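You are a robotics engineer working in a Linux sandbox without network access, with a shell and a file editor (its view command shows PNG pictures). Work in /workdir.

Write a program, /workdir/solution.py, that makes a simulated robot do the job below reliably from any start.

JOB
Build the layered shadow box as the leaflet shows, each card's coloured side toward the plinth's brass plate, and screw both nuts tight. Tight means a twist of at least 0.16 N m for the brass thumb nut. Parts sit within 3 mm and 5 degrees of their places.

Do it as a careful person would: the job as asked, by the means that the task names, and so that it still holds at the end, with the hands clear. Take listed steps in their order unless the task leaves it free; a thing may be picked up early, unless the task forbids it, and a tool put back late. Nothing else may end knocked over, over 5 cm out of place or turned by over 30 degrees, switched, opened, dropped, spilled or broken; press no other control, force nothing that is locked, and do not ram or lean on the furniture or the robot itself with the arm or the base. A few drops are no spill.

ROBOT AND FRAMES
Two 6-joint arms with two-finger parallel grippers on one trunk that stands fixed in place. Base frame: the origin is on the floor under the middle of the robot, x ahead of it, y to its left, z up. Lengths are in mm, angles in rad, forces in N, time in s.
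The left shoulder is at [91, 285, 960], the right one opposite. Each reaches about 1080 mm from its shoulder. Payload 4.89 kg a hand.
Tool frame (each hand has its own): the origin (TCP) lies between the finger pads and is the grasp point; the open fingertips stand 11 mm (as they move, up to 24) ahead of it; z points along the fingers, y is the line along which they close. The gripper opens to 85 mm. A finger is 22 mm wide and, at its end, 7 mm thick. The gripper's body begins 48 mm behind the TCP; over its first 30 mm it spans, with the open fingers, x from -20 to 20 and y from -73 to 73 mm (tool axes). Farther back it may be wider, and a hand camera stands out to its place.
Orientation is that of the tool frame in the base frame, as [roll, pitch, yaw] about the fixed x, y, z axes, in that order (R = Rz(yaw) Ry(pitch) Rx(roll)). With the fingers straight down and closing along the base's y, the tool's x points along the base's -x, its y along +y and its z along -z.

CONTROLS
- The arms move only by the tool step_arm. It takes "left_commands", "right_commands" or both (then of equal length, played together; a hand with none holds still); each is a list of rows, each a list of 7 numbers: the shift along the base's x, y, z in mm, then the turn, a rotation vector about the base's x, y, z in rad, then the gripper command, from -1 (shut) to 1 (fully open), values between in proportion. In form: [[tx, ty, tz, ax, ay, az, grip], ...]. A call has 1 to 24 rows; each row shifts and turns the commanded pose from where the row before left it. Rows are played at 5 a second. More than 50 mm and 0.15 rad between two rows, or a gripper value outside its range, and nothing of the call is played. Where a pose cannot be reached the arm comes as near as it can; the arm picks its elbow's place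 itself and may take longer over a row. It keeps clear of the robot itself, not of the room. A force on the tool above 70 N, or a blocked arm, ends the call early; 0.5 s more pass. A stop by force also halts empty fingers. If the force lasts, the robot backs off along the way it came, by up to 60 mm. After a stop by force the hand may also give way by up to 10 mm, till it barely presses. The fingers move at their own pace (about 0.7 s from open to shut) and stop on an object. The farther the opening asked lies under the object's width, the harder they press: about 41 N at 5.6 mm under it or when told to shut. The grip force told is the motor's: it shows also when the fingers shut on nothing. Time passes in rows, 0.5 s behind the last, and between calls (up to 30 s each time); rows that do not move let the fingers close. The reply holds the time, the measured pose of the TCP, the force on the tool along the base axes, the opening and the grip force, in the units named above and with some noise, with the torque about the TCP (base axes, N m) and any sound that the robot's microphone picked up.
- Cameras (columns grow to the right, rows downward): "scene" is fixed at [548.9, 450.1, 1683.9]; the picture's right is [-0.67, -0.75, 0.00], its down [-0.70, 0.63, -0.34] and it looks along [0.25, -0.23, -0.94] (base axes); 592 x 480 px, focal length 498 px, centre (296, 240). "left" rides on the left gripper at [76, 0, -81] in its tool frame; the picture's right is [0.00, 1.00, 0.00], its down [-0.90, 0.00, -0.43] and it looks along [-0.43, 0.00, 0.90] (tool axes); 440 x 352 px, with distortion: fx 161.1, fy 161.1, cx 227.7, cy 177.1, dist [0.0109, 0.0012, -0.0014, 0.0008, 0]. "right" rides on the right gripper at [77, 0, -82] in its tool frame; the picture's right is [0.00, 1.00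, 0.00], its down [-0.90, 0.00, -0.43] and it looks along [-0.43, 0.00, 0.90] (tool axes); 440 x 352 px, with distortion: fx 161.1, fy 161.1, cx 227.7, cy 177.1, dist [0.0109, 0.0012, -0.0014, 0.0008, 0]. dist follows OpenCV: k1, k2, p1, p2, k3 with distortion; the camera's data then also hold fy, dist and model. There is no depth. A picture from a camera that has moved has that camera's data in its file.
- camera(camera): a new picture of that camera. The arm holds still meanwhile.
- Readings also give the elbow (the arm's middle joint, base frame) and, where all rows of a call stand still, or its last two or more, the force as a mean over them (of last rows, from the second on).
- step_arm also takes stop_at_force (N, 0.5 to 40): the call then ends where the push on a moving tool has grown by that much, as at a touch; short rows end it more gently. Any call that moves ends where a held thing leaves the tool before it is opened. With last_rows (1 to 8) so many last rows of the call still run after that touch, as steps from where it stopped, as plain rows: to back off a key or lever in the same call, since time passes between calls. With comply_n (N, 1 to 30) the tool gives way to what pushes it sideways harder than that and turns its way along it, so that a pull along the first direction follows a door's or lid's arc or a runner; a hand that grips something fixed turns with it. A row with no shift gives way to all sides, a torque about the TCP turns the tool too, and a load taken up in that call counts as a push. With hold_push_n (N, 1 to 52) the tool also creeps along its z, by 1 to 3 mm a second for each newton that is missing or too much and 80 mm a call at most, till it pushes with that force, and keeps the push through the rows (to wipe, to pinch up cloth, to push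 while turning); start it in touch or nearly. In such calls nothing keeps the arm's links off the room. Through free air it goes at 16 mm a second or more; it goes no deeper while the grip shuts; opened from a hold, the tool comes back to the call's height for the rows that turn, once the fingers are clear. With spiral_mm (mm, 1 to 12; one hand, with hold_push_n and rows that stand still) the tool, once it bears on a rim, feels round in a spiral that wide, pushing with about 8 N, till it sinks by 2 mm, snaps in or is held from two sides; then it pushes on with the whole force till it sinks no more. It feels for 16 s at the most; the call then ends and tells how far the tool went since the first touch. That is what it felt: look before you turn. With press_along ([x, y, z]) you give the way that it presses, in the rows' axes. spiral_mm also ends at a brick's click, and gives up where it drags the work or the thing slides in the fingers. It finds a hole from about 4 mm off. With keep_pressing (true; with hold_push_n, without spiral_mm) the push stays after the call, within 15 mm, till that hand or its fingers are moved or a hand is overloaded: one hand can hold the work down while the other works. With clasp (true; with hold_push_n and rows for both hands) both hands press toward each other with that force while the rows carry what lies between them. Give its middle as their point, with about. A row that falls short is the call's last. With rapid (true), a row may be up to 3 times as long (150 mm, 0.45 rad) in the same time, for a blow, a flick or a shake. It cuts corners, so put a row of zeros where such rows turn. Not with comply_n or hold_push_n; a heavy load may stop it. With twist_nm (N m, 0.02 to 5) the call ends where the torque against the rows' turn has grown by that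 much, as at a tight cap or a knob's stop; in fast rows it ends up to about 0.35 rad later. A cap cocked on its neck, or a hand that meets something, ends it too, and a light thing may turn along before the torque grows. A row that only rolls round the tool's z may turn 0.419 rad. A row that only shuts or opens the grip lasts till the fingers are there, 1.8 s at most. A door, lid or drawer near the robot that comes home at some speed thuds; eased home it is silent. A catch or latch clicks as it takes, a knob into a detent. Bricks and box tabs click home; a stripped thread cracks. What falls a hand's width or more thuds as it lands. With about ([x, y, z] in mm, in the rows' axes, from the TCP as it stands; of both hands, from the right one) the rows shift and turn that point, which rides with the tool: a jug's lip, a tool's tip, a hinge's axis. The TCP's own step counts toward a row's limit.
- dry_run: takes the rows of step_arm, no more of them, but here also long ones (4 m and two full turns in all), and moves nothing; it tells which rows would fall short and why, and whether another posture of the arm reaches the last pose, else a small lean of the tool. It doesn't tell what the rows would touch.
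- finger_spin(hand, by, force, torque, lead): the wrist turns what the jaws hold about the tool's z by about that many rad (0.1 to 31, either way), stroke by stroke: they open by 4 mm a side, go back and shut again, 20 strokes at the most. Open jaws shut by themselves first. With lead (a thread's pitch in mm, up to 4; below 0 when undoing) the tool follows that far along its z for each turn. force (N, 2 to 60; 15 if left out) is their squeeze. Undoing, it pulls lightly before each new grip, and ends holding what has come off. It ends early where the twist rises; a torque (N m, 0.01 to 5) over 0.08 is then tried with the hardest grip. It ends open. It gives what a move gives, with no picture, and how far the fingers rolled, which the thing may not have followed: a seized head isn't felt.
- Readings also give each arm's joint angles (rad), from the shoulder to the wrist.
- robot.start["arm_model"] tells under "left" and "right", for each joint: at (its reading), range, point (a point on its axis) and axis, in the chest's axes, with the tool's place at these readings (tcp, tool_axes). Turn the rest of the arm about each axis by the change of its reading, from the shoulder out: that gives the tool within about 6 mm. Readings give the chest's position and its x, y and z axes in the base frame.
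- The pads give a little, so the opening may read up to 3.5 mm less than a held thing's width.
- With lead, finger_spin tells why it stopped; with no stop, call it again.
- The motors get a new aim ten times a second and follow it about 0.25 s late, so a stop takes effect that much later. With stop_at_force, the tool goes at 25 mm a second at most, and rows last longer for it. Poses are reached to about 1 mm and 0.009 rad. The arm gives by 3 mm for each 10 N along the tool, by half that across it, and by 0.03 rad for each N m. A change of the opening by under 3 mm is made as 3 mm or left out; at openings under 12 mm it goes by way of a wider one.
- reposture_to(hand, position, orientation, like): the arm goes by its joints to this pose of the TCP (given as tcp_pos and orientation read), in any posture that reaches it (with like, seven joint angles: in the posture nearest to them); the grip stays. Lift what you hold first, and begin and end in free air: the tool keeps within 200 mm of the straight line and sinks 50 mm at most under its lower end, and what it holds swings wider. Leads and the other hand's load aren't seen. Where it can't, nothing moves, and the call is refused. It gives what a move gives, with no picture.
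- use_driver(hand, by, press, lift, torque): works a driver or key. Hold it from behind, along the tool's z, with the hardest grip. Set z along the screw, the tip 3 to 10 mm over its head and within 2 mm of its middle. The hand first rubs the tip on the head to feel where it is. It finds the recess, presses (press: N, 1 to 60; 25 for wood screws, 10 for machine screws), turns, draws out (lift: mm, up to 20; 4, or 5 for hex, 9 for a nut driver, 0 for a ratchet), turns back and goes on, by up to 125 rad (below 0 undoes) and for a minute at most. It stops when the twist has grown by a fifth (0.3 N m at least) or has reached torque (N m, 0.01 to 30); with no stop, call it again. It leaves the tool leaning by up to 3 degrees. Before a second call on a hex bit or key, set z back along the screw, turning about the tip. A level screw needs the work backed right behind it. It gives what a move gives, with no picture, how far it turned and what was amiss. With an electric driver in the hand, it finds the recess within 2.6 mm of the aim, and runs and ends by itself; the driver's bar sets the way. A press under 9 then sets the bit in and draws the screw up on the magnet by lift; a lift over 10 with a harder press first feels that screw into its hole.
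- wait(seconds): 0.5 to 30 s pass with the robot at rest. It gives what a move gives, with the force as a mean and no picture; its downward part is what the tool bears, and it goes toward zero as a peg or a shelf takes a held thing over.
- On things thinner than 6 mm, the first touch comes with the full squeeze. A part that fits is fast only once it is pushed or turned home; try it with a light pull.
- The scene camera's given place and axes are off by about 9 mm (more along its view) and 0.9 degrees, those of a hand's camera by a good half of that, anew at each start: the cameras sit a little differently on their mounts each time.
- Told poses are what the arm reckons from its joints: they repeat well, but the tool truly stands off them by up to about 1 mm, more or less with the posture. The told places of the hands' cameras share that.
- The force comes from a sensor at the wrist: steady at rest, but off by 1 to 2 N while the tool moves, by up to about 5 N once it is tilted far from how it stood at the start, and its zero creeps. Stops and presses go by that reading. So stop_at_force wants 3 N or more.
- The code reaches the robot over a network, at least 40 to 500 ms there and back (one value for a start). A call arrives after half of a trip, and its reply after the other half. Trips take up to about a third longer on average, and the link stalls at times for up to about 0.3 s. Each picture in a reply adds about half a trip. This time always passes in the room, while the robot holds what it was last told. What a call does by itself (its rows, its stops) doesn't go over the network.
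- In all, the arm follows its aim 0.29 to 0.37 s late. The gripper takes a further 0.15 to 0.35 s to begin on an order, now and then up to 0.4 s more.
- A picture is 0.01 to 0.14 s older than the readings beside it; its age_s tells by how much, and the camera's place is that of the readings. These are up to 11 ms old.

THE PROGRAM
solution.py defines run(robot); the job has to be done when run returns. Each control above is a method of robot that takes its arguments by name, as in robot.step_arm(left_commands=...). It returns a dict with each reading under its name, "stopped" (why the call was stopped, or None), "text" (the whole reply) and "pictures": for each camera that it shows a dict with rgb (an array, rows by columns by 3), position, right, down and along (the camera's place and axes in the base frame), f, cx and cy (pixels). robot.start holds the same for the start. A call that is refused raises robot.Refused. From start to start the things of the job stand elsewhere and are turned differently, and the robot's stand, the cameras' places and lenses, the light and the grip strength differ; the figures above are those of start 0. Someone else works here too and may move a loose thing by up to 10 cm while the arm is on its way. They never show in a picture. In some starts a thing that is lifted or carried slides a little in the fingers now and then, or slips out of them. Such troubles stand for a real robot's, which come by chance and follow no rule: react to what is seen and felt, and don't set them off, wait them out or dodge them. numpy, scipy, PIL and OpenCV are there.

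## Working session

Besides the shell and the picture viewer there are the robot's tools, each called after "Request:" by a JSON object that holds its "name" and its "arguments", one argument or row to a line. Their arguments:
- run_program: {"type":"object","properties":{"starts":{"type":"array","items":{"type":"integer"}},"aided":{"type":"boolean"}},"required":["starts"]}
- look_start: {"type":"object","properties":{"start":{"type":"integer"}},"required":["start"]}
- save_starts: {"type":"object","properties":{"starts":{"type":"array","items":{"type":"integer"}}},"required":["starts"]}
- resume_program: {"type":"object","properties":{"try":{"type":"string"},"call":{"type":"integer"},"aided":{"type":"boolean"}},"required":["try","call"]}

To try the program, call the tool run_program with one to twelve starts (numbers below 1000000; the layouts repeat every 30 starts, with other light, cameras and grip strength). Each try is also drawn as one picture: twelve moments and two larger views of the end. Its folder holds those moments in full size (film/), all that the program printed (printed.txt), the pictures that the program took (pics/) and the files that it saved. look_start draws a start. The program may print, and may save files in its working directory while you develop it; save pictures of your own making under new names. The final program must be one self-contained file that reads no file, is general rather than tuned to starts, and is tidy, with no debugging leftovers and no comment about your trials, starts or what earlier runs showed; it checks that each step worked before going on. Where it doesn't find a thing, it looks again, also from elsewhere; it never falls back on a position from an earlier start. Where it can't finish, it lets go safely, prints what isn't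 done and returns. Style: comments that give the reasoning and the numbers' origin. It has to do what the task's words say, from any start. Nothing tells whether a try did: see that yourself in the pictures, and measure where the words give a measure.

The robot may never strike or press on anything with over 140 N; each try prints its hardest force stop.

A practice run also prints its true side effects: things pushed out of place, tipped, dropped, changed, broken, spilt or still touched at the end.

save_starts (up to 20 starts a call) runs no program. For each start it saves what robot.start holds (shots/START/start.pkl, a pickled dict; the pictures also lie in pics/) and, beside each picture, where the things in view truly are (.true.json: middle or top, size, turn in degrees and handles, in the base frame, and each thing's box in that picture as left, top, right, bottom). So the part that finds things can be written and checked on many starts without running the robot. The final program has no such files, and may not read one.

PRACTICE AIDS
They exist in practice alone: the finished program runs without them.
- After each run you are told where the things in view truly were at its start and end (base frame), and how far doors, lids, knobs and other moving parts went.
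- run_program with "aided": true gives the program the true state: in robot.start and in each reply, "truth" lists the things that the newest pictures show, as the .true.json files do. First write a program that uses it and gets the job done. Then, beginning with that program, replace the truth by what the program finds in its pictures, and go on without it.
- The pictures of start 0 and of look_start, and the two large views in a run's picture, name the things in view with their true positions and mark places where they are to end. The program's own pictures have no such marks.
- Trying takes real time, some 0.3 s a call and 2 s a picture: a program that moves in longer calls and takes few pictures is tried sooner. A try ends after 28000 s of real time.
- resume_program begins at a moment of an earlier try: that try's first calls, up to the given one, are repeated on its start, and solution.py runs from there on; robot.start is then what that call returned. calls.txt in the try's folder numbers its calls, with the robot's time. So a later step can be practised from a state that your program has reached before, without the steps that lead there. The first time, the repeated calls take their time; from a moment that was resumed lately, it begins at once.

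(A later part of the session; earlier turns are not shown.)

```bash
cd /workdir && cat src/b_vision.py
```

```text
# ------------------------------------------------------------------------------- how things look

# Colours as they show when lit from above, as shares of the cream board's colour.
PAINTS = {
    "board": (1.0, 1.0, 1.0), "table": (0.72, 0.57, 0.44), "holder": (0.77, 0.63, 0.51),
    "wall": (0.95, 0.86, 0.72), "walnut": (0.50, 0.40, 0.35), "brass": (0.79, 0.63, 0.29),
    "steel": (0.80, 0.81, 0.87), "paper": (1.05, 1.07, 1.13), "card's back": (0.78, 0.75, 0.75),
    "yellow card": (1.12, 0.99, 0.68), "pink card": (0.97, 0.62, 0.76),
    "purple card": (0.54, 0.41, 0.72), "blue card": (0.34, 0.52, 0.87),
    "green card": (0.27, 0.50, 0.37), "black card": (0.36, 0.36, 0.37),
    "clear pane": (0.88, 0.94, 0.98), "sun": (1.15, 0.62, 0.28),
}


def likeness(colours, paints, shade, leeway=0.25):
    """From 0 to 1, how well colours pass for these paints under about this much light."""
    lit = np.maximum((colours * paints).sum(-1) / (paints * paints).sum(-1), 0.01)
    hue = norm(colours - lit[..., None] * paints, axis=-1) / (0.015 + 0.03 * colours.mean(-1))
    return 1 / (1 + hue ** 4 / 4 + (np.log(lit / shade) / leeway) ** 4 / 16)


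class Outline:
    """Points along a thing's edges, each with the two faces that meet there.

    point and tangent are (n, 3). normal and span are (n, 2, 3): for each face, the way out of
    it and the way across it. paint is (n, 2, 3): the thing's colour, and that of its +y side.
    """

    def __init__(self, *arrays):
        self.arrays = arrays
        self.point, self.tangent, self.normal, self.span, self.paint = arrays

    def __getitem__(self, index):
        return Outline(*(array[index] for array in self.arrays))

    def __add__(self, other):
        return Outline(*map(np.concatenate, zip(self.arrays, other.arrays)))

    def top(self):
        return self[self.point[:, 2] == self.point[:, 2].max()]


def prism(corners, bottom, top, paint, rim, step=5.0, hole=False):
    """Outline of an upright prism on corners given anticlockwise; its ends are rim wide."""
    corners = np.c_[corners, np.zeros(len(corners))][::-1 if hole else 1]
    sides = np.roll(corners, -1, 0) - corners
    outward = np.cross(unit(sides), Z)
    rows = []

    def line(start, way, normals, spans):
        count = max(1, round(norm(way) / step))
        rows.extend((start + (k + 0.5) / count * way, unit(way), normals, spans, [PAINTS[paint]] * 2)
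                    for k in range(count))

    for k, (corner, side, out) in enumerate(zip(corners, sides, outward)):
        for level, up in ((top, Z), (bottom, -Z)):
            line(corner + level * Z, side, (up, out), (-rim * out, (bottom - top) * up))
        if np.cross(sides[k - 1], side)[2] > 0:
            line(corner + bottom * Z, (top - bottom) * Z, (outward[k - 1], out), (-sides[k - 1], side))
    return Outline(*map(np.array, zip(*rows)))


def oblong(x0, x1, y0, y1):
    return [(x0, y0), (x1, y0), (x1, y1), (x0, y1)]


def circle(radius, x=0.0, count=8):
    angles = np.arange(count) * 2 * np.pi / count
    return np.c_[x + radius * np.cos(angles), radius * np.sin(angles)]


def wall_outline():
    """Of the grooves, only their flared mouths in the top are seen from all sides."""
    teeth = [(x, y + aside) for y in GROOVE_PITCH * np.arange(-3, 4)
             for x, aside in ((10, -4.4), (4, -4.4), (4, 4.4), (10, 4.4))]
    back = [(10, 52), (4, 52), (4, 56), (-10, 56), (-10, -56), (4, -56), (4, -52), (10, -52)]
    comb = prism(back + teeth, 0, WALL_HEIGHT, "wall", 14)
    block = prism(back, 0, WALL_HEIGHT, "wall", 14, 7)
    bore = prism(circle(3.5, -3), 0, WALL_HEIGHT, "wall", 7, hole=True)
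    return block[block.point[:, 2] < WALL_HEIGHT] + comb.top() + bore.top()


# The lower edge of each card's window, from left to right as seen from its coloured side.
SKYLINES = {
    "pink card": [(-52, 57), (-25, 73), (-9, 57), (1, 62), (21, 50), (38, 59), (52, 53)],
    "purple card": [(-52, 51), (-28, 51), (22, 37), (52, 47)],
    "blue card": [(-52, 29), (11, 29), (17, 63), (27, 29), (52, 29)],
    "green card": [(-52, 29), (-43, 29), (-34, 70), (-22, 24), (52, 19)],
    "black card": [(-52, 15), (52, 15)],
}


def card_outline(name):
    """The rim and the front are coloured; the bars around a window are 10 mm wide."""
    card = prism(oblong(-62, 62, 0, CARD_HEIGHT), -1.5, 1.5, name, 10)
    if name in SKYLINES:
        card += prism(SKYLINES[name] + [(52, 88.5), (-52, 88.5)], -1.5, 1.5, name, 10, 8, hole=True)
    if name == "yellow card":       # only its painted sun tells top from bottom
        sun = prism(circle(11, 30, 12) + (0, 71), 0, 1.5, "sun", 11).top()
        sun.normal[:, 1], sun.span[:, 1] = sun.normal[:, 0], sun.span[:, 0]
        card += sun
    if name != "clear pane":
        card.paint[:, 1] = PAINTS["card's back"]
    upright = turn(X, 90)[:3, :3].round()
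    return Outline(*(array @ upright.T for array in card.arrays[:4]), card.paint)


OUTLINES = {
    "board": prism(oblong(-180, 180, -255, 255), -99, 0, "board", 50, 12).top(),
    "table": prism(oblong(-200, 400, -280, 340), -99, 0, "table", 20, 15).top(),
    "leaflet": prism(oblong(0, 297, -210, 210), -99, 0, "paper", 8, 15).top(),
    "holder": prism(oblong(-44, 44, -10, 10), 0, 14, "holder", 8, 8).top(),
    "pin": prism(circle(2.5, 0, 4), 0, 20, "holder", 2, 10),
    "plinth": (prism(oblong(-88, 88, -62, 62), 0, PLINTH_TOP, "walnut", 50)
               + prism(circle(2.5, -ROD_X, 4), PLINTH_TOP, ROD_TOP, "steel", 2, 20)
               + prism(circle(2.5, ROD_X, 4), PLINTH_TOP, ROD_TOP, "steel", 2, 20)),
    "wall": wall_outline(),
    "roof": (prism(oblong(-88, 88, -62, 62), 0, ROOF_THICKNESS, "walnut", 14)
             + prism(oblong(-50, 50, 9, 48), 0, ROOF_THICKNESS, "walnut", 14, hole=True)
             + prism(oblong(-50, 50, -48, -9), 0, ROOF_THICKNESS, "walnut", 14, hole=True)),
    "nut": prism(circle(12), NUT_COLLAR, NUT_HEIGHT, "brass", 9),
    **{name: card_outline(name) for name in LAYERS},
}


# ------------------------------------------------------------------------------- pictures


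class Camera:
    """What all pictures of one camera share: how it truly sits, and its colour cast."""

    def __init__(self):
        self.pose = np.eye(4)       # in the frame of the camera as it is told
        self.white = np.array([0.68, 0.65, 0.58])       # the board's colour in its pictures


# Points on edges in a picture: the index of the pose, the place in the camera's frame, how many
# pixels a step along each camera axis moves the point inward across its edge, how many pixels
# wide the face inside is, and that face's paint and share of light.
Edges = collections.namedtuple("Edges", "pose seen pull width paint shade")


class View:
    """One picture, freed of lens distortion, with the boxes of what the arms put in its way."""

    def __init__(self, picture, camera, blinds):
        self.camera, self.blinds = camera, blinds
        self.known = self.depth = None      # the last boxes asked about, and depths found for them
        self.told = frame(picture["position"], picture["along"], picture["right"])
        self.focal, self.middle = picture["f"], np.array([picture["cx"], picture["cy"]])
        self.size = np.array(picture["rgb"].shape[1::-1])
        lens, ideal = (np.array([[self.focal, 0, picture["cx"]], [0, fy, picture["cy"]], [0, 0, 1]])
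                       for fy in (picture["fy"], self.focal))
        maps = cv2.initUndistortRectifyMap(lens, np.array(picture["dist"], float), None, ideal,
                                           tuple(self.size), cv2.CV_32FC1)
        # Blur spreads light, so edges stay in place only once the picture's gamma is undone.
        light = (picture["rgb"].astype(np.float32) / 255) ** 2.2
        self.light = cv2.remap(light, *maps, cv2.INTER_CUBIC).clip(0, 1)
        self.smooth = cv2.GaussianBlur(self.light ** (1 / 2.2), (0, 0), 0.6)

    @property
    def pose(self):
        return self.told @ self.camera.pose

    def project(self, seen):
        """Pixels of points given in the camera's frame."""
        return self.middle + self.focal * seen[..., :2] / np.maximum(seen[..., 2:], 1.0)

    def rays(self, pixels):
        """The ways, in the base frame and 1 mm deep, in which these pixels look."""
        return np.c_[(pixels - self.middle) / self.focal, np.ones(len(pixels))] @ self.pose[:3, :3].T

    def colours(self, pixels):
        pixels = np.clip(np.rint(pixels).astype(int), 0, self.size - 1)
        return self.smooth[pixels[..., 1], pixels[..., 0]] / self.camera.white

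    def shows(self, seen, blinds):
        """Which of these points are in the picture and behind none of the boxes."""
        pixels = self.project(seen)
        inside = (seen[:, 2] > 25) & ((pixels > 15) & (pixels < self.size - 15)).all(1)
        if blinds is not self.known:
            self.known, self.depth = blinds, np.zeros(self.size.prod())
        cells = (np.rint(pixels[inside] / 1.5) @ (1, self.size[0])).astype(int)
        new = np.unique(cells[self.depth[cells] == 0])
        rays = self.rays(1.5 * np.c_[new % self.size[0], new // self.size[0]])
        boxes = Boxes.join([self.blinds, blinds])
        boxes.half += 1.0
        self.depth[new] = boxes.hit(self.pose[:3, 3], rays)
        inside[inside] = self.depth[cells] > seen[inside, 2] - 7
        return inside

    def edges(self, outline, poses, blinds):
        """The outline's points that make clear edges in this picture, for an array of poses."""
        rel = inv(self.pose) @ poses
        sight = outline.point - inv(rel)[:, None, :3, 3]
        facing = np.einsum("nki,hni->hnk", outline.normal, sight) < 0
        pose, point = np.nonzero(facing.any(2))
        sight, facing, spin = sight[pose, point], facing[pose, point], rel[pose, :3, :3]
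        plane = np.cross(sight, outline.tangent[point])
        seen, pull = (np.einsum("pij,pj->pi", spin, v) for v in (sight, plane))
        scale = self.focal / np.maximum(seen[:, 2:] * norm(pull[:, :2], axis=1, keepdims=True), 1e-6)
        wide = np.einsum("pki,pi->pk", outline.span[point], plane * scale)
        # An edge must not point at the camera, and a crease is blurred into the next edge
        # unless both its faces are some pixels wide.
        good = norm(plane, axis=1) > 0.25 * norm(sight, axis=1)
        good &= ~facing.all(1) | (abs(wide).min(1) > 3.5)
        good[good] = self.shows(seen[good], blinds)
        pose, point, seen, pull, wide, facing = (a[good] for a in (pose, point, seen, pull * scale, wide, facing))
        # The colour is judged on the wider face; past a narrow one lies the hidden one's opposite.
        face = np.arange(len(pose)), np.argmax(np.minimum(abs(wide), 4) + 0.1 * facing, axis=1)
        normal = outline.normal[point][face] * np.where(facing[face], 1, -1)[:, None]
        # The light comes from above: an upright face gets 0.62 of what a level one gets.
        shade = 0.62 + 0.38 * (normal * poses[pose, 2, :3]).sum(1).clip(0, 1)
        # Colour is blurred more than brightness, so a face under 4 pixels wide looks greyer.
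        wide, paint = wide[face][:, None], outline.paint[point, (normal[:, 1] > 0.5).astype(int)]
        paint += (paint.mean(1, keepdims=True) - paint) * np.clip(0.5 - abs(wide) / 8, 0, 0.35)
        return Edges(pose, seen, pull * np.sign(wide), abs(wide[:, 0]), paint, shade)

    def beside(self, edges, reach):
        """The colours up to reach pixels inside, and that far outside, each edge."""
        pixels, inward = self.project(edges.seen), unit(edges.pull[:, :2])
        return (self.colours(pixels + np.minimum(edges.width / 2, reach)[:, None] * inward),
                self.colours(pixels - reach * inward))

    def offsets(self, edges, reach):
        """How many pixels inward of each point the picture's edge lies, and from 0 to 1 how
        clear that edge is. Of the edges within reach, one with the right colour inside wins."""
        steps = np.arange(-reach - 1, reach + 1.1, 0.5)
        inward = unit(edges.pull[:, None, :2])
        line = self.project(edges.seen)[:, None] + steps[:, None] * inward
        profile = sum(cv2.remap(self.light, (line + k * inward[..., ::-1] * (1, -1)).astype(np.float32),
                                None, cv2.INTER_CUBIC) for k in (-1, 0, 1)) / 3
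        slope = norm(profile[:, 2:] - profile[:, :-2], axis=2)
        before, here, after = slope[:, :-2], slope[:, 1:-1], slope[:, 2:]
        places = steps[2:-2] + 0.25 * (before - after) / np.minimum(before + after - 2 * here, -1e-9)
        contrast = np.where((here >= before) & (here >= after), here, 0.0)
        contrast /= np.sqrt(profile[:, 2:-2].mean(2).clip(0.01))    # grain makes about 0.03
        inside = self.colours(line[:, 2:-2] + np.minimum(edges.width / 2, 2)[:, None, None] * inward)
        match = 0.2 + 0.8 * likeness(inside, edges.paint[:, None], edges.shade[:, None])
        best = np.argmax(np.sqrt(contrast) * match * np.exp(-0.5 * (steps[2:-2] / reach) ** 2), axis=1)
        best = np.arange(len(best)), best
        return places[best].clip(-reach - 1, reach + 1), match[best] * (contrast[best] / 0.15 - 0.2).clip(0, 1)


# ------------------------------------------------------------------------------- matching


def evidence(views, outline, poses, blinds, reach=2.0):
    """For each pose, the sum of what speaks for it, and the number of points in sight.

    A point counts 1 if the colour inside it is right and differs from that outside it.
    """
    total, count = np.zeros((2, len(poses)))
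    for view in views:
        edges = view.edges(outline, poses, blinds)
        inside, outside = view.beside(edges, reach)
        match = likeness(inside, edges.paint, edges.shade)
        edge = np.clip(norm(inside - outside, axis=1) / 0.15, 0, 1)
        total += np.bincount(edges.pose, 0.15 * match + 0.1 * edge + 0.75 * match * edge, len(poses))
        count += np.bincount(edges.pose, minlength=len(poses))
    return total, count


def merit_of(views, outline, poses, blinds, reach=2.0):
    """Evidence beyond what chance gives, so that more points in sight are no gain as such."""
    total, count = evidence(views, outline, poses, blinds, reach)
    return total - 0.25 * count


def nudge(twist):
    """Poses for shifts along, and turns about, a frame's own axes."""
    return shift(twist[..., :3]) @ turn(twist[..., 3:])


def climb(rate, poses, slack, middle, dice, effort=300):
    """Improve each pose by random steps about this middle, first as large as the slack and
    then ever smaller, while rate(poses, reach) looks ever more closely. Best first."""
    for size in (1.0, 0.8, 0.6, 0.45, 0.3, 0.2, 0.15, 0.1):
        twists = size * dice.normal(size=(len(poses), max(24, effort // len(poses)), 6)) * slack
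        twists *= dice.random(twists.shape) < 0.6
        twists[:, 0] = 0
        steps = nudge(twists.reshape(-1, 6)).reshape(len(poses), -1, 4, 4)
        tries = poses[:, None] @ shift(middle) @ steps @ shift(-middle)
        merit = rate(tries.reshape(-1, 4, 4), 2 + 0.3 * size * max(slack[:3])).reshape(len(poses), -1)
        poses = tries[np.arange(len(poses)), merit.argmax(1)]
    return poses[np.argsort(-merit.max(1))]


def lever(points, pull):
    """How far small shifts and turns of a frame move points in it across their edges."""
    return np.hstack([pull, np.radians(np.cross(points, pull))])


def fit(views, things, loose, scenery, reaches=(3, 2, 1.5, 1.5)):
    """Move cameras and things until the things' edges lie on the pictures' edges.

    loose maps each tuple of cameras or things that may move as one to its slack: how far it is
    likely to be off along and about the first one's axes. scenery is all that may be in the
    way. Each round of weighted least squares looks for edges within its reach, in pixels.
    """
    slack = np.concatenate([np.array(amounts, float) for amounts in loose.values()])
    begun = {member: member.pose for group in loose for member in group}
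    state = np.zeros(len(slack))
    for reach in reaches:
        parts = []
        for view, thing in itertools.product(views, things):
            blinds = Boxes.join([other.boxes for other in scenery if other is not thing])
            edges = view.edges(OUTLINES[thing.name], thing.pose[None], blinds)
            seen, pull = edges.seen, edges.pull
            rows = np.zeros((len(seen), len(loose), 6))
            for k, group in enumerate(loose):
                if view.camera in group:
                    rows[:, k] = -lever(seen, pull)
                elif thing in group:
                    back = inv(group[0].pose) @ view.pose
                    rows[:, k] = lever(carry(back, seen), pull @ back[:3, :3].T)
            if len(seen):
                parts.append((rows.reshape(len(seen), -1) * slack, *view.offsets(edges, reach)))
        if not parts:
            return
        matrix, offsets, clearness = map(np.concatenate, zip(*parts))
        step = np.zeros(len(state))
        for _ in range(6):
            miss = (offsets - matrix @ step) / (0.25 * reach)
            weight = clearness / (1 + miss ** 2)
            normal = matrix.T @ (weight[:, None] * matrix) + np.eye(len(state))
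            step = np.linalg.solve(normal, matrix.T @ (weight * offsets) - state)
        state += step
        for member, pose in begun.items():
            member.pose = pose
        for group, twist in zip(loose, (state * slack).reshape(-1, 6)):
            move = begun[group[0]] @ nudge(twist) @ inv(begun[group[0]])
            for member in group:
                member.pose = move @ member.pose


# ------------------------------------------------------------------------------- brass


def brass_shares(view):
    """For each pixel, from 0 to 1, how much of it shows brass.

    Green exceeds blue by 0.37 of their sum in brass and by 0.13 in the table. At a patch's
    blurred rim, the green that the background does not explain is compared with that inside.
    """
    def near(values, where, reach):
        total, count = (cv2.GaussianBlur(np.float32(a), (0, 0), reach) for a in (values * where, where))
        return (total + 1e-6) / (count + 1e-6)

    _, green, blue = np.moveaxis(view.smooth / view.camera.white, 2, 0)
    core = np.uint8(green - blue > 0.24 * (green + blue) + 0.015)
    core = cv2.morphologyEx(core, cv2.MORPH_OPEN, np.ones((3, 3)))      # dark seams look yellow too
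    rim = cv2.dilate(core, np.ones((5, 5))) > 0
    green, blue = green ** 2.2, blue ** 2.2
    excess = green - blue * np.clip(near(green, ~rim, 3) / near(blue, ~rim, 3), 0.8, 2)
    return rim * np.clip(excess / near(excess, core, 1.5), 0, 1)


class Brass:
    """The pixels around a place, to be compared with how a nut would fill them.

    Shiny brass shows no steady edges, but it is yellower than the board and the table, and
    the nut's hole is dark. Pixels that have something yellow behind them do not count.
    """

    def __init__(self, views, place, blinds, yellow):
        grid = np.array(list(itertools.product(np.arange(-25, 25.1, 1.25), repeat=2)))
        grid = grid[norm(grid, axis=1) <= 25]
        parts = []
        for view in views:
            eye, seen = view.pose[:3, 3], carry(inv(view.pose), place)
            scale = view.focal / max(seen[2], 25.0)
            pixels = view.project(seen) + scale * grid
            rays = unit(view.rays(pixels))
            depth = Boxes.join([view.blinds, blinds]).hit(eye, rays)
            good = ((pixels > 8) & (pixels < view.size - 8)).all(1) & (seen[2] > 25)
            good &= (depth > norm(seen) - 20) & (yellow.hit(eye, rays) > depth + 5)
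            brass, green = (cv2.remap(np.float32(image), np.float32(pixels[None]), None, cv2.INTER_LINEAR)[0]
                            for image in (brass_shares(view), view.smooth[..., 1]))
            brass = np.clip(5 * (brass - 0.5), -1, 1)
            usual = np.median(green[good & (brass > 0)]) if (good & (brass > 0)).any() else 0.01
            dark = np.clip((0.75 - green / usual) / 0.3, 0, 1)
            weight = np.full(len(grid), min(1.25 * scale, 1.0) ** 2)
            parts.append(np.c_[np.tile(eye - place, (len(grid), 1)), rays, depth, brass, dark, weight][good])
        self.place, table = place, np.vstack(parts).astype(np.float32)
        self.eyes, self.rays = table[:, :3], table[:, 3:6]
        self.depth, self.brass, self.dark, self.weight = table[:, 6:].T

    def fill(self, poses):
        """For each pose, which pixels show the nut, and which of them its hole."""
        axis, foot = (a.astype(np.float32) for a in (poses[:, :3, 2], poses[:, :3, 3] - self.place))
        level = axis @ self.eyes.T - (axis * foot).sum(1, keepdims=True)
        rise = axis @ self.rays.T + 1e-6
        # The squared distance of a ray's point from the nut's axis is a t^2 + 2 b t + c.
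        a = np.maximum(1 - rise ** 2, 1e-6)
        b = (self.eyes * self.rays).sum(1) - foot @ self.rays.T - level * rise
        c = (self.eyes ** 2).sum(1) - 2 * foot @ self.eyes.T + (foot ** 2).sum(1, keepdims=True) - level ** 2
        ends = [(height - level) / rise for height in (0, NUT_COLLAR, NUT_HEIGHT)]
        filled = False
        for radius, low, high in ((6, *ends[:2]), (12, *ends[1:])):
            root = np.sqrt(np.maximum(b * b - a * (c - radius ** 2), 0))
            enter = np.maximum((-b - root) / a, np.minimum(low, high))
            filled |= (enter < np.minimum((root - b) / a, np.maximum(low, high))) & (enter < self.depth + 1)
        near = np.minimum(ends[0], ends[2])
        return filled, filled & ((a * near + 2 * b) * near + c < 3 ** 2)

    def rate(self, poses, _=None):
        filled, hole = self.fill(poses)
        return filled @ (self.weight * self.brass) + hole @ (self.weight * (4 * self.dark - 1 - self.brass))

    def support(self, pose):
        """The share, of all pixels that are brass or should be, of those that are both."""
        filled, brass = self.fill(pose[None])[0][0], self.brass > 0
        return self.weight[filled & brass].sum() / max(self.weight[filled | brass].sum(), 40)


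class Ground:
    """The heights around a place, millimetre by millimetre, for resting a nut on them."""

    SKIN = np.vstack([np.c_[circle(radius, count=20), np.full(20, height)] for radius, height in (
        (6, 0), (9, NUT_COLLAR), (12, NUT_COLLAR), (12, NUT_HEAD), (12, NUT_HEIGHT), (7, NUT_HEIGHT))])

    def __init__(self, place, blinds):
        above = place + np.c_[np.indices((81, 81)).reshape(2, -1).T - 40, np.full(81 * 81, 200)]
        self.place = place
        height = 200 - blinds.hit(above, 0 * above - Z).clip(0, 500).reshape(81, 81)
        self.height = cv2.erode(height, np.ones((3, 3)))        # edges are known to a millimetre only

    def lift(self, poses):
        """How far the nut has to rise from each pose to just touch the ground."""
        points = self.SKIN @ poses[:, :3, :3].transpose(0, 2, 1) + (poses[:, None, :3, 3] - self.place)
        index = np.clip(np.rint(points[..., :2]).astype(int) + 40, 0, 80)
        return (self.height[index[..., 0], index[..., 1]] - points[..., 2]).max(1)

    def rest(self, poses):
        return shift(0, 0, self.lift(poses)) @ poses

    def wobble(self, poses):
        """From 0 to 1, how readily the nut would sink by tipping about its centre of mass."""
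        tips = shift(9.2 * Z) @ turn(np.array([X, Y, -X, -Y]), 5) @ shift(-9.2 * Z)
        sink = self.lift(poses) - np.min([self.lift(poses @ tip) for tip in tips], axis=0)
        return np.clip(sink / 0.3 - 0.3, 0, 1)
```

```bash
cd /workdir && sed -n 1,300p src/b_sight.py
```

```text
# ------------------------------------------------------------------------------- looking

# A hand's camera in the tool's frame, and how far it may sit off that (mm and degrees).
CAMERA = shift(76, 0, -81) @ frame(np.zeros(3), (-0.431, 0, 0.902), Y)
MOUNT_SLACK = np.array([5, 5, 10, 0.6, 0.6, 0.6])

# What belongs to the board, in the board's frame: the cards' holders and the walls' pins.
HOLDERS = [(-70, 182), (0, 182), (70, 182), (140, 182), (5, -182), (72, -182), (140, -182)]
PINS = [(-68, -182), (-134, -182)]

# Eye, target and the picture's upward direction for a first round over the board, in its
# frame. They look in from three sides, which is what tells how the camera sits.
ROUND = [((-220, 110, 270), (20, 170, 40), -X), ((-20, 60, 300), (30, 200, 0), Y),
         ((-200, 0, 230), (60, 0, 10), -X), ((-20, -40, 300), (0, -190, 0), -Y),
         ((-220, -120, 270), (0, -170, 40), -X)]

STANDING = np.array([1, 1, 0, 0, 0, 0.6])       # the ways a thing can move, in mm and degrees
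LOOSE = np.array([1, 1, 1, 0.8, 0.8, 0.8])
HALF_TURNS = turn(np.vstack([0 * X, X, Y, Z]), 180)

# The ways a carried part can move between the pads.
IN_HAND = {"wall": (0.4, 1.5, 3, 1, 0.3, 0.3), "card": (1.5, 0.4, 3, 0.3, 2, 0.3),
           "roof": (1.5, 0.4, 3, 0.3, 1, 0.3), "nut": (1, 1, 1, 0, 0, 0)}
PLAY = (0.5, 0.5, 0.5, 0.3, 0.3, 0.3)           # of a wall or the roof on the rods

BORNE_OUT = 0.3         # share of an outline that pictures must bear out; chance gives about 0.1
BRASS_BORNE_OUT = 0.6   # the same for a nut's patch of brass, where a good match gives 0.9


def aim(eye, target, up, above=15):
    """The tool pose that shows the target so many degrees over the picture's middle, where
    the fingers do not cover it."""
    ahead = unit(np.asarray(target, float) - eye)
    return frame(eye, ahead, np.cross(ahead, up)) @ turn(X, -above) @ inv(CAMERA)


def distinct(poses, middle):
    """The first of the poses for each place, to 15 mm, and each rough direction."""
    keys = np.c_[(poses @ shift(middle))[:, :3, 3] / 15, 1.5 * abs(poses[:, :3, 1])]
    return poses[np.sort(np.unique(np.rint(keys), axis=0, return_index=True)[1])]


class Sight:
    """Finds the things in the hands' pictures and keeps the world's poses up to date."""

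    def __init__(self, world):
        self.world = world
        self.cameras = {"left": Camera(), "right": Camera()}
        self.dice = np.random.default_rng(0)
        self.fresh = None           # the thing that was last found from close by

    # -- taking pictures

    def look(self, hand="left"):
        world = self.world
        picture = world.robot.camera(camera=hand)["pictures"][hand]
        arms = Boxes.join([world.left.boxes(), world.right.boxes()])
        return View(picture, self.cameras[hand], Boxes(arms.frames[0], arms.half))

    def look_from(self, pose):
        arm = self.world.left
        arm.travel(pose, None if arm.load else 0.0)
        return self.look()

    def look_at(self, points, blinds, nearest, earlier, front=None):
        """A picture from a free place that has most of these points in sight, is close to
        them, and is on another side than the earlier pictures. Points on a face have a front."""
        arm, target = self.world.left, points.mean(0)
        around, steep, far = np.array(list(itertools.product(
            range(0, 360, 30), (15, 35, 55), nearest * np.array([1, 1.3, 1.65, 2.1])))).T
        ways = (turn(Z, around) @ turn(Y, steep))[:, :3, 2]
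        eyes = target + far[:, None] * ways
        shown = np.array([(blinds.hit(eye, points - eye) > 0.98).mean() for eye in eyes])
        before = np.array([0 * Z] + [unit(view.pose[:3, 3] - target) for view in earlier])
        merit = shown ** 2 * (0.2 + norm(ways[:, None] - before, axis=2).min(1).clip(0, 0.7)) / far
        if front is not None:
            merit *= (ways @ front).clip(0, 0.7) ** 3
        ups = turn(Z, np.arange(5, 360, 45))[:, :3, 0]
        poses = np.array([aim(eye, target, up, 22) for eye in eyes for up in ups])
        effort = norm(poses[:, :3, :3] - arm.pose[:3, :3], axis=(1, 2))
        merit = np.repeat(merit, len(ups)) * (1 - 0.07 * effort) * (arm.spare(poses) > 3)
        best = np.argsort(-merit)[:min(300, np.count_nonzero(merit))]
        free = arm.laden(poses[best], 20.0).gap(self.world.obstacles(arm, arm.load)) > 15
        for pose in poses[best[free]][:8]:
            with contextlib.suppress(NoWay):
                return [self.look_from(pose)]
        return []

    def look_closely(self, thing):
        """Two pictures of the thing from different sides."""
        points, views = carry(thing.pose, OUTLINES[thing.name].point[::3]), []
        for _ in range(2):
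            views += self.look_at(points + Z, self.blinds(thing), 140 if thing.kind == "nut" else 210, views)
        return views

    # -- matching one thing

    def blinds(self, *without):
        """The boxes of all things but these and what is built on them."""
        gone = [part for thing in without for part in self.world.family(thing)]
        return Boxes.join([thing.boxes for thing in self.world.things if thing not in gone])

    def overlap(self, thing, poses):
        """How deep the thing would sink into others in these poses; a pin may be in a wall's hole."""
        return -SOLIDS[thing.kind].at(poses).gap(self.blinds(thing, *self.world.all("pin")), 0.0)

    def support(self, things, views):
        """The share of these things' edges in sight that the pictures show, to within half a
        pixel and half a millimetre."""
        scores = [np.zeros(0)]
        for thing, view in itertools.product(things, views):
            blinds = Boxes.join([other.boxes for other in self.world.things if other is not thing])
            edges = view.edges(OUTLINES[thing.name], thing.pose[None], blinds)
            if len(edges.seen):
                offsets, clearness = view.offsets(edges, 1.5)
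                leeway = 0.5 * np.hypot(1, view.focal / edges.seen[:, 2])
                scores.append(np.sqrt(clearness) * np.exp(-(offsets / leeway) ** 2))
        scores = np.concatenate(scores)
        return scores.sum() / max(len(scores), 25)

    def rater(self, thing, views, thinning=1, resting=False):
        """A function that rates poses of the thing. One that is resting has to touch something,
        must not sink into anything, and is more likely upright than not."""
        outline, blinds = OUTLINES[thing.name][::thinning], self.blinds(thing)

        def rate(poses, reach):
            merit = merit_of(views, outline, poses, blinds, reach)
            if resting:
                points = outline.point @ poses[:, :3, :3].transpose(0, 2, 1) + poses[:, None, :3, 3]
                gap = blinds.distance(points.reshape(-1, 3)).reshape(len(poses), -1).min(1)
                loss = 0.5 * np.clip((abs(gap) - 0.7 * reach) / (2 * reach), 0, 1)
                merit -= abs(merit) * (loss + 0.04 * (1 - poses[:, 2, 2]))
            return merit

        return rate

    def rough_poses(self, thing, views, upright):
        """Some quite different poses that put the thing where the views agree on its colour.

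        Each 5 mm cell over the table gets the share of views that show the colour there. A
        pose is good if cells just inside its edges have a high share and those outside a low one.
        """
        if thing.kind == "nut":
            return self.brass_spots(thing, views)
        outline, blinds, dice = OUTLINES[thing.name], self.blinds(thing), self.dice
        shape = np.array([124, 128, 36])
        corner = self.world.one("table").place + (-210, -290, 0)
        cells = corner + 5.0 * np.indices(shape).reshape(3, -1).T
        votes, seen_by = np.zeros((2, len(cells)))
        for view in views:
            seen = carry(inv(view.pose), cells)
            shown = view.shows(seen, blinds)
            votes[shown] += likeness(view.colours(view.project(seen[shown])), outline.paint[0, 0], 0.8)
            seen_by += shown
        share = votes / (seen_by + 0.7)
        spans = outline.span.reshape(-1, 3)
        odds = norm(spans, axis=1).clip(0, 10)
        some = dice.choice(len(spans), 70, p=odds / odds.sum())
        probes = np.vstack([outline.point[some // 2] + way * unit(spans[some]) for way in (4, -7)])

        def rate(poses, _):
            points = probes @ poses[:, :3, :3].transpose(0, 2, 1) + (poses[:, None, :3, 3] - corner)
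            index = np.clip(np.rint(points / 5).astype(int), 0, shape - 1)
            values = share.reshape(shape)[index[..., 0], index[..., 1], index[..., 2]]
            return values[:, :70].sum(1) - 0.6 * values[:, 70:].sum(1)

        count = 40000
        poses = turn(Z, dice.uniform(0, 360, count))
        if not upright:
            lean = np.where(dice.random(count) < 0.5, 90 * dice.integers(0, 4, count),
                            dice.uniform(0, 360, count))
            poses = poses @ turn(X, lean) @ turn(np.eye(3)[dice.integers(0, 3, count)],
                                                 90 * dice.integers(0, 4, count))
        # What lies loose has something under it, which rules out most of the cells.
        odds = share ** 4 * (abs(blinds.distance(cells)) < 130) + 1e-9
        anchors = np.einsum("nij,nj->ni", poses[:, :3, :3], dice.choice(probes[:70], count))
        poses[:, :3, 3] = dice.choice(cells, count, p=odds / odds.sum()) - anchors
        if upright:
            poses[:, 2, 3] = self.world.one("board").place[2]
        poses = distinct(poses[np.argsort(-rate(poses, 0))[:3000]], thing.middle)[:200]
        poses = climb(rate, poses, 12 * (STANDING if upright else LOOSE), thing.middle, dice)
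        return distinct(poses[self.overlap(thing, poses) < 15], thing.middle)[:16]

    def match(self, thing, views, poses, upright):
        """Match the thing from these rough poses; returns whether the pictures bear it out.

        The best matches are compared with their half turns, which look much alike.
        """
        if not len(poses):
            return False
        if thing.kind == "nut":
            return self.match_nut(thing, views, poses)
        slack = 8 * (STANDING if upright else LOOSE)
        rate = self.rater(thing, views, 1 + len(OUTLINES[thing.name].point) // 100, not upright)
        best = climb(rate, poses, slack, thing.middle, self.dice)[:2, None]
        turns = shift(thing.middle) @ (HALF_TURNS[::3] if upright else HALF_TURNS) @ shift(-thing.middle)
        poses = climb(self.rater(thing, views, 1, not upright), (best @ turns).reshape(-1, 4, 4),
                      slack / 3, thing.middle, self.dice)
        if thing.kind == "plinth":      # its outline does not tell front from back
            poses = poses @ HALF_TURNS[3 * (poses[:, :3, 0] @ thing.pose[:3, 0] < 0)]
        if not self.refit(thing, views, slack / 3, poses):
            return False
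        if not upright:
            self.set_level(thing, views)
        return self.overlap(thing, thing.pose[None])[0] < 8

    def set_level(self, thing, views):
        """A thing that nearly stands on the board or the table does stand on it."""
        board = self.world.one("board")
        on_board = (abs(carry(inv(board.pose), thing.place)[:2]) < SOLIDS["board"].half[0, :2]).all()
        floor = (board if on_board else self.world.one("table")).place[2]
        if tilt_of(thing.pose) < 1.5 and abs(thing.place[2] - floor) < 4:
            middle = carry(thing.pose, thing.middle)
            thing.pose = frame((*middle[:2], floor), Z, thing.pose[:3, 0])
            fit(views, [thing], {(thing,): 3 * STANDING}, self.world.things, (2, 1.5))

    # -- matching a nut

    def yellow(self, nut):
        """The boxes of what could pass for this nut: the leaflet has brass in its drawings."""
        world = self.world
        return Boxes.join([Boxes.of((-37, 37, -64, -61, 2, 18)).at(world.one("plinth").pose)] + [
            Boxes(thing.boxes.frames, thing.boxes.half + 1.5) for thing in world.things
            if thing.name in ("nut", "yellow card", "leaflet") and thing is not nut])

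    def brass_around(self, nut, views, pose):
        return Brass(views, carry(pose, nut.middle), self.blinds(nut), self.yellow(nut))

    def brass_spots(self, nut, views):
        """Upright poses for the nut on what lies behind each brass patch in the pictures."""
        blinds, yellow, spots = self.blinds(nut), self.yellow(nut), [np.zeros((0, 4))]
        for view in views:
            _, _, sizes, middles = cv2.connectedComponentsWithStats(np.uint8(brass_shares(view) > 0.5))
            eye, rays = view.pose[:3, 3], view.rays(middles[1:])
            depth = blinds.hit(eye, rays).clip(0, 1000)
            area = sizes[1:, cv2.CC_STAT_AREA] * (depth / view.focal) ** 2      # all of it has 300 to 600
            good = (area > 60) & (area < 1500) & (depth < 700) & (rays[:, 2] < -0.2)
            good &= np.minimum(yellow.hit(eye, rays) - 5, view.blinds.hit(eye, rays)) > depth
            heads = eye + (depth + NUT_HEAD / rays[:, 2])[:, None] * rays
            spots.append(np.c_[heads - NUT_HEAD * Z, abs(area - 550)][good])
        spots = np.vstack(spots)
        return distinct(shift(spots[np.argsort(spots[:, 3]), :3]), nut.middle)

    def match_nut(self, nut, views, poses):
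        """Rest the nut upright at each of these places, and at the best one in all stances."""
        def rest(near, stances, slack):
            brass = self.brass_around(nut, views, near)
            ground = Ground(brass.place, self.blinds(nut))

            def rate(poses, _=None):
                merit = brass.rate(ground.rest(poses))
                return merit - abs(merit) * (0.1 * ground.wobble(poses) + 0.03 * (1 - poses[:, 2, 2]))

            poses = shift(brass.place) @ stances @ shift(-nut.middle)
            best = ground.rest(climb(rate, poses, slack, nut.middle, self.dice, 100)[:1])
            return rate(best)[0], brass.support(best[0]), best[0]

        upright = np.eye(4)[None]
        near = max((rest(pose, upright, 5 * STANDING) for pose in poses[:12]), key=first)[2]
        # On level ground it can also lean on its collar, lie on its side or lie on its head.
        stances = turn(Z, np.arange(0, 850, 45)[:17]) @ turn(Y, np.repeat((40, 90, 180), (8, 8, 1)))
        standing, askew = rest(near, upright, 2 * STANDING), rest(near, stances, np.array([3, 3, 3, 15, 15, 0]))
        self.dbg = standing[:2], askew[:2], tilt_of(askew[2])
        # A little tilt always fits a little better, as it makes up for small errors.
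        _, support, nut.pose = askew if tilt_of(askew[2]) > 12 and askew[0] > 1.02 * standing[0] else standing
        return support > BRASS_BORNE_OUT

    # -- searching

    def hunt(self, thing, views, upright, guesses=(), patience=12):
        """Search these pictures for the thing, and then more of them, each of the place nearest
        to its last one that has not been seen from two sides yet. Returns whether it is found."""
        world, blinds = self.world, self.blinds(thing)
        grid = np.array(list(itertools.product(range(-190, 280, 20), range(-270, 340, 20), [18])))
        spots = carry(world.one("table").pose, grid)
        spots = spots[(blinds.distance(spots) > 8) & np.isinf(blinds.hit(spots, 0 * spots + Z))]
        last, views = thing.pose, list(views)
        for left in range(patience, -1, -1):
            poses = np.array([*guesses, *self.rough_poses(thing, views, upright)] if len(views) > 1 else [])
            if (self.match(thing, views, poses, upright)
                    and self.match(thing, self.look_closely(thing), thing.pose[None], upright)):
                return True
            world.put(thing, last)
            looks = sum((view.shows(carry(inv(view.pose), spots), blinds) for view in views), 0 * spots[:, 0])
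            open_spots = spots[looks < 2]
            if not len(open_spots):
                views, open_spots = [], spots
            apart = norm(open_spots[:, None] - open_spots, axis=2) < 100
            focus = np.argmax(np.sqrt(apart.sum(1)) / (100 + norm(open_spots - thing.place, axis=1)))
            views += self.look_at(open_spots[apart[focus]], blinds, 220, views[-2:]) if left else []
            spots = spots[norm(spots - open_spots[focus], axis=1) > 30]
        return False

    def find_nuts(self, views, patience):
        """Look for the nuts that have not been found yet."""
        world = self.world
        while len(world.all("nut")) < 2:
            nut = Thing("nut", "nut", world.one("board").pose)
```

```bash
cd /workdir && sed -n 300,600p src/b_sight.py
```

```text
            nut = Thing("nut", "nut", world.one("board").pose)
            if not self.hunt(nut, views, False, patience=patience):
                return
            world.things.append(nut)

    # -- the first look round

    def find_board(self, view):
        """The board lies on a table about 740 high, somewhere before the left arm. What stands
        on it is not known yet and hides much of its edge, so the table's edge is matched too."""
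        world = self.world
        world.things = []
        outline = OUTLINES["board"] + OUTLINES["table"]
        outline.point[len(OUTLINES["board"].point):, 2] -= BOARD_THICKNESS
        nothing = self.blinds()

        def rate(poses, reach):
            return evidence([view], outline, poses, nothing, reach)[0]

        x, y, yaw = self.dice.uniform((650, 50, -20), (950, 500, 20), (4000, 3)).T
        poses = shift(x, y, 740 + BOARD_THICKNESS) @ turn(Z, yaw)
        poses = poses[np.argsort(-rate(poses, 8.0))[:20]]
        board = climb(rate, poses, np.array([20, 20, 0, 0, 0, 3]), 0 * Z, self.dice)[0]
        holders = [board @ shift(x, y, 0) @ turn(Z, 90) for x, y in HOLDERS]
        world.things = [
            Thing("board", "board", board), Thing("table", "table", board @ shift(-BOARD_THICKNESS * Z)),
            Thing("leaflet", "leaflet", board @ shift(188.5, 0, -BOARD_THICKNESS) @ turn(Y, -60)),
            *(Thing("holder", "holder", pose) for pose in holders),
            *(Thing("pin", "pin", board @ shift(x, y, 0)) for x, y in PINS),
            *(Thing(name, "card", pose) for name, pose in zip(LAYERS, holders))]
        return merit_of([view], OUTLINES["board"], board[None], self.blinds(world.one("board")))[0] > 0

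    def balance(self, views):
        """Take the camera's colour cast and brightness from the lit parts of the board."""
        board = self.world.one("board")
        blinds = self.blinds(board)
        colours = [view.beside(view.edges(OUTLINES["board"], board.pose[None], blinds), 6)[0] for view in views]
        views[0].camera.white = views[0].camera.white * np.percentile(np.vstack(colours), 65, axis=0)

    def adjust(self, views, things, reaches):
        """Fit the camera's seat and these things to the pictures, all together."""
        world = self.world
        loose = {(views[0].camera,): MOUNT_SLACK,
                 (world.one("board"), *world.all("holder"), *world.all("pin"), *world.all("card")): 8 * STANDING,
                 (world.one("table"), world.one("leaflet")): 8 * STANDING}
        for thing in things:
            if thing.kind in ("plinth", "roof", "wall", "card"):
                loose[thing,] = (4, 0, 0, 0, 0, 0) if thing.kind == "card" else 4 * STANDING
        fit(views, things, loose, world.things, reaches)

    def calibrate(self):
        """Find the board and how the left camera sits; returns the pictures taken for it."""
        world, camera = self.world, self.cameras["left"]
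        for y in (300, 180, 380):
            views = [self.look_from(aim(np.array([570.0, y, 1160]), (800, y, 750), -X))]
            if not self.find_board(views[0]):
                continue
            board = world.one("board").pose
            views += [self.look_from(aim(carry(board, eye), carry(board, target), up))
                      for eye, target, up in ROUND]
            # A fit that took wrong edges for the board's is begun anew from another guess.
            for _ in range(6):
                self.balance(views[:1])
                self.adjust(views, world.things[:3], (12, 10, 8, 6, 4, 3))
                self.balance(views)
                if self.support(world.things[:1], views) > 0.45:
                    return views
                camera.pose = nudge(MOUNT_SLACK * self.dice.normal(size=6))
                self.find_board(views[0])
        raise GiveUp("the board is not in sight")

    def sort_cards(self, views):
        """Tell which card stands in which holder, and which way it faces."""
        cards = self.world.all("card")
        poses = np.array([[card.pose @ half @ shift(along * X) for half in HALF_TURNS[::3]
                           for along in range(-12, 13, 4)] for card in cards])
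        merit = np.array([[merit_of(views, OUTLINES[name], row, blinds) for name in LAYERS]
                          for row, blinds in zip(poses, map(self.blinds, cards))])
        for slot, layer in zip(*linear_sum_assignment(-merit.max(2))):
            cards[layer].pose = poses[slot, merit[slot, layer].argmax()]

    def face_plinth(self, views):
        """Turn the plinth's frame so that its -y face is the one with the brass plate."""
        plinth = self.world.one("plinth")
        plate = np.array([(x, -63, z) for x in range(-28, 29, 4) for z in (8, 12)])
        blinds, views = self.blinds(plinth), list(views)
        for attempt in range(5):
            votes = 0.0
            for view, (sign, half) in itertools.product(views, zip((1, -1), HALF_TURNS[::3])):
                seen = carry(inv(view.pose) @ plinth.pose @ half, plate)
                squarely = unit(carry(inv(plinth.pose @ half), view.pose[:3, 3]) - plate[0])[1] < -0.4
                colours = view.colours(view.project(seen[view.shows(seen, blinds) & squarely]))
                # Blue over green is about 0.5 in brass and 0.85 in walnut.
                votes += sign * np.clip((0.72 - colours[:, 2] / colours[:, 1]) / 0.1, -1, 1).sum()
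            if abs(votes) > 15:
                plinth.pose = plinth.pose @ HALF_TURNS[0 if votes > 0 else 3]
                return
            side = plinth.pose @ HALF_TURNS[3 * (attempt % 2)]
            views += self.look_at(carry(side, plate - 2 * Y), self.blinds(), 200, views[-2:], -side[:3, 1])
        raise GiveUp("the plinth's brass plate is not in sight")

    def survey(self):
        """Find everything. Each thing found tells what hides what, so the large ones go first."""
        world = self.world
        views = self.calibrate()
        self.sort_cards(views)
        known, middle, options = world.things, world.one("board").pose, []
        # The plinth and the roof can pass for each other, so either is tried first.
        for kinds in itertools.permutations(("plinth", "roof")):
            world.things = list(known)
            for thing in (Thing(kind, kind, middle) for kind in kinds):
                if self.match(thing, views, self.rough_poses(thing, views, True), True):
                    world.things.append(thing)
            options.append((sum(self.support([thing], views) for thing in world.things[len(known):]),
                            world.things))
        world.things = max(options, key=first)[1]
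        for kind in [kind for kind in ("plinth", "roof") if not world.all(kind)] + ["wall", "wall"]:
            thing = Thing(kind, kind, middle)
            if not (self.match(thing, views, self.rough_poses(thing, views, True), True)
                    or self.hunt(thing, views, True)):
                raise GiveUp(f"the {kind} is nowhere to be seen")
            world.things.append(thing)
        self.adjust(views, world.things, (3, 2, 1.5, 1.5))
        self.face_plinth(views)
        self.find_nuts(views, 3)        # one that hides behind a card shows once the cards are in

    # -- keeping track

    def watch(self):
        """A picture of the box from the front, by the right camera."""
        helper, place = self.world.right, self.world.one("plinth").place
        # Held upright, the camera would bring the wrist's last joint to its end.
        post = aim(place + (-320, -110, 190), place + (0, 0, 130), Z + 0.8 * Y, 20)
        if norm(between(helper.pose, post)[0]) > 15:
            helper.travel(post)
        return self.look("right")

    def calibrate_right(self):
        """Find how the right camera sits, by what the left one has found."""
        world, camera = self.world, self.cameras["right"]
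        views, white, fits = [self.watch()], camera.white, []
        things = [thing for thing in world.things if thing.kind != "nut"]
        for guess in range(5):
            camera.pose, camera.white = nudge(min(guess, 1) * MOUNT_SLACK * self.dice.normal(size=6)), white
            self.balance(views)
            fit(views, things, {(camera,): MOUNT_SLACK}, world.things, (8, 6, 4, 3, 2, 1.5))
            self.balance(views)
            fits.append((self.support(things, views), camera.pose, camera.white))
        _, camera.pose, camera.white = max(fits, key=first)

    def views_of(self, part):
        """The left camera has a card edge-on, and the roof hides the box from it."""
        return [self.watch(), self.look()] if part.kind in ("card", "roof") else [self.look()]

    def landmarks(self, thing):
        """The thing, and of the box on a plinth what has clear edges: the cards stand in shade."""
        return [part for part in self.world.family(thing) if part is thing or part.kind in ("wall", "roof")]

    def refit(self, part, views, slack, starts, reaches=(3, 2, 1.5, 1.5)):
        """Fit the part from each of these poses, the likeliest first, and keep the best fit if
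        the pictures bear it out; returns whether they do. A built part is fitted with the plinth."""
        world = self.world
        if part.kind == "nut":
            brass = self.brass_around(part, views, starts[len(starts) // 2])
            best = climb(brass.rate, starts, np.array(slack), part.middle, self.dice)[0]
            found = brass.support(best) > BRASS_BORNE_OUT
            part.pose = best if found else part.pose
            return found
        base = world.one("plinth") if part in world.built else part
        things, marks = world.family(base), list(dict.fromkeys([part, *self.landmarks(base)]))
        loose = {(mark,): PLAY for mark in marks if mark is not base}
        loose.update({tuple(things): 2 * STANDING, tuple(world.family(part)): slack})

        def restore(poses):
            for thing, pose in zip(things, poses):
                thing.pose = pose

        def verdict():
            # Among many look-alike edges, a match off the likeliest pose has to be clearly better.
            support = self.support(self.landmarks(part), views)
            moved = norm(carry(part.pose, part.middle) - carry(starts[0], part.middle))
            return support - 0.07 * np.clip(moved / 2.5 - 1, 0, 1), support, [thing.pose for thing in things]

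        begun = [thing.pose for thing in things]
        world.put(part, starts[0])
        fits = [verdict()]
        for start in starts:
            restore(begun)
            world.put(part, start)
            fit(views, marks, loose, world.things, reaches)
            fits.append(verdict())
        _, support, poses = max(fits, key=first)
        restore(poses if support > BORNE_OUT else begun)
        return support > BORNE_OUT

    def rivals(self, thing, views):
        """Poses to compare with the thing's. A wall looks much the same when turned round, and a
        plinth or roof that has been pushed along its own edges still matches in part."""
        if thing.kind == "wall":
            return [thing.pose @ shift(thing.middle) @ HALF_TURNS[3] @ shift(-thing.middle)]
        if thing.kind not in ("plinth", "roof"):
            return []
        top = next((part for part in self.world.family(thing) if part.kind == "roof"), thing)
        rate = self.rater(top, views, 1 + len(OUTLINES[top.name].point) // 100)
        twists = self.dice.uniform(-1, 1, (600, 6)) * (1, 1, 0, 0, 0, 0.3) * (self.dice.random((600, 6)) < 0.7)
        starts = top.pose @ nudge(twists * self.dice.choice((15, 50), (600, 1)))
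        best = climb(rate, starts[np.argsort(-rate(starts, 4.0))[:8]], 4 * STANDING, top.middle, self.dice)
        return best[:2] @ inv(top.pose) @ thing.pose

    def still_there(self, thing, views):
        """Follow a shift of the thing; returns whether it is in sight near where it was."""
        # A card's foot stays in its holder, but it may lean by 4 degrees.
        slack = (1, 0.5, 0, 1.5, 0, 0.3) if thing.kind == "card" else 2.5 * STANDING
        starts = np.array([thing.pose, *self.rivals(thing, views)])
        return self.refit(thing, views, slack, starts, (5, 3, 2, 1.5, 1.5))

    def confirm(self, thing):
        """Look once more before the fingers go down; returns whether they may.

        The view from just over the fingers may be poor. So a thing that has only now been found
        from close by is trusted: the fingers will feel if it is gone.
        """
        thing = self.world.one("plinth") if thing in self.world.built else thing
        fresh, self.fresh, before = self.fresh, None, thing.pose
        if self.still_there(thing, [self.look()]):
            return max(map(norm, between(before, thing.pose))) < 8
        return thing is fresh

    def find_again(self, thing, *guesses):
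        """Look closely at each of the poses that the thing may have, and failing that hunt for it."""
        views, self.fresh = [], thing
        for pose in guesses or [thing.pose]:
            self.world.put(thing, pose)
            close = self.look_closely(thing)
            views += close
            loose_nut = thing.kind == "nut" and thing not in self.world.built
            if self.match_nut(thing, close, pose[None]) if loose_nut else self.still_there(thing, close):
                return
        if not self.hunt(thing, views, thing.kind == "plinth", guesses):
            raise GiveUp(f"the {thing.name} is nowhere to be seen")

    def check_load(self):
        """See where the plinth stands, and how far the load has slid in the fingers."""
        arm, plinth = self.world.left, self.world.one("plinth")
        load, views = arm.load, self.views_of(arm.load)
        slides = shift(0, 0, -np.arange(0, 4 if load.kind == "nut" else 16, 4))
        slid = np.array([load.pose, *(slides @ arm.pose @ arm.first_hold)])
        if not self.still_there(plinth, views):
            self.find_again(plinth)
        elif self.refit(load, views, IN_HAND[load.kind], slid):
            arm.hold = inv(arm.pose) @ load.pose

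    def height_over_seat(self, part):
        """How high a built part looks to stand over its seat, or infinity if it is not seen there."""
        world, plinth = self.world, self.world.one("plinth")
        if part.kind == "nut":      # its height does not show from straight above
            views = self.look_closely(part)
            if not self.still_there(plinth, views):
                self.find_again(plinth)
                views = self.look_closely(part)
            slack, heights = (0.5, 0.5, 2, 0, 0, 0), np.arange(0, 15, 3)
        else:
            views, slack, heights = self.views_of(part), (0.5, 0.5, 3, 0.7, 0.7, 0.3), np.arange(0, 25, 5)
        found = self.refit(part, views, slack, shift(0, 0, heights) @ part.pose)
        height = part.place[2] - (plinth.pose @ world.built[part])[2, 3]
        world.put(plinth, plinth.pose)
        return height if found else np.inf
```

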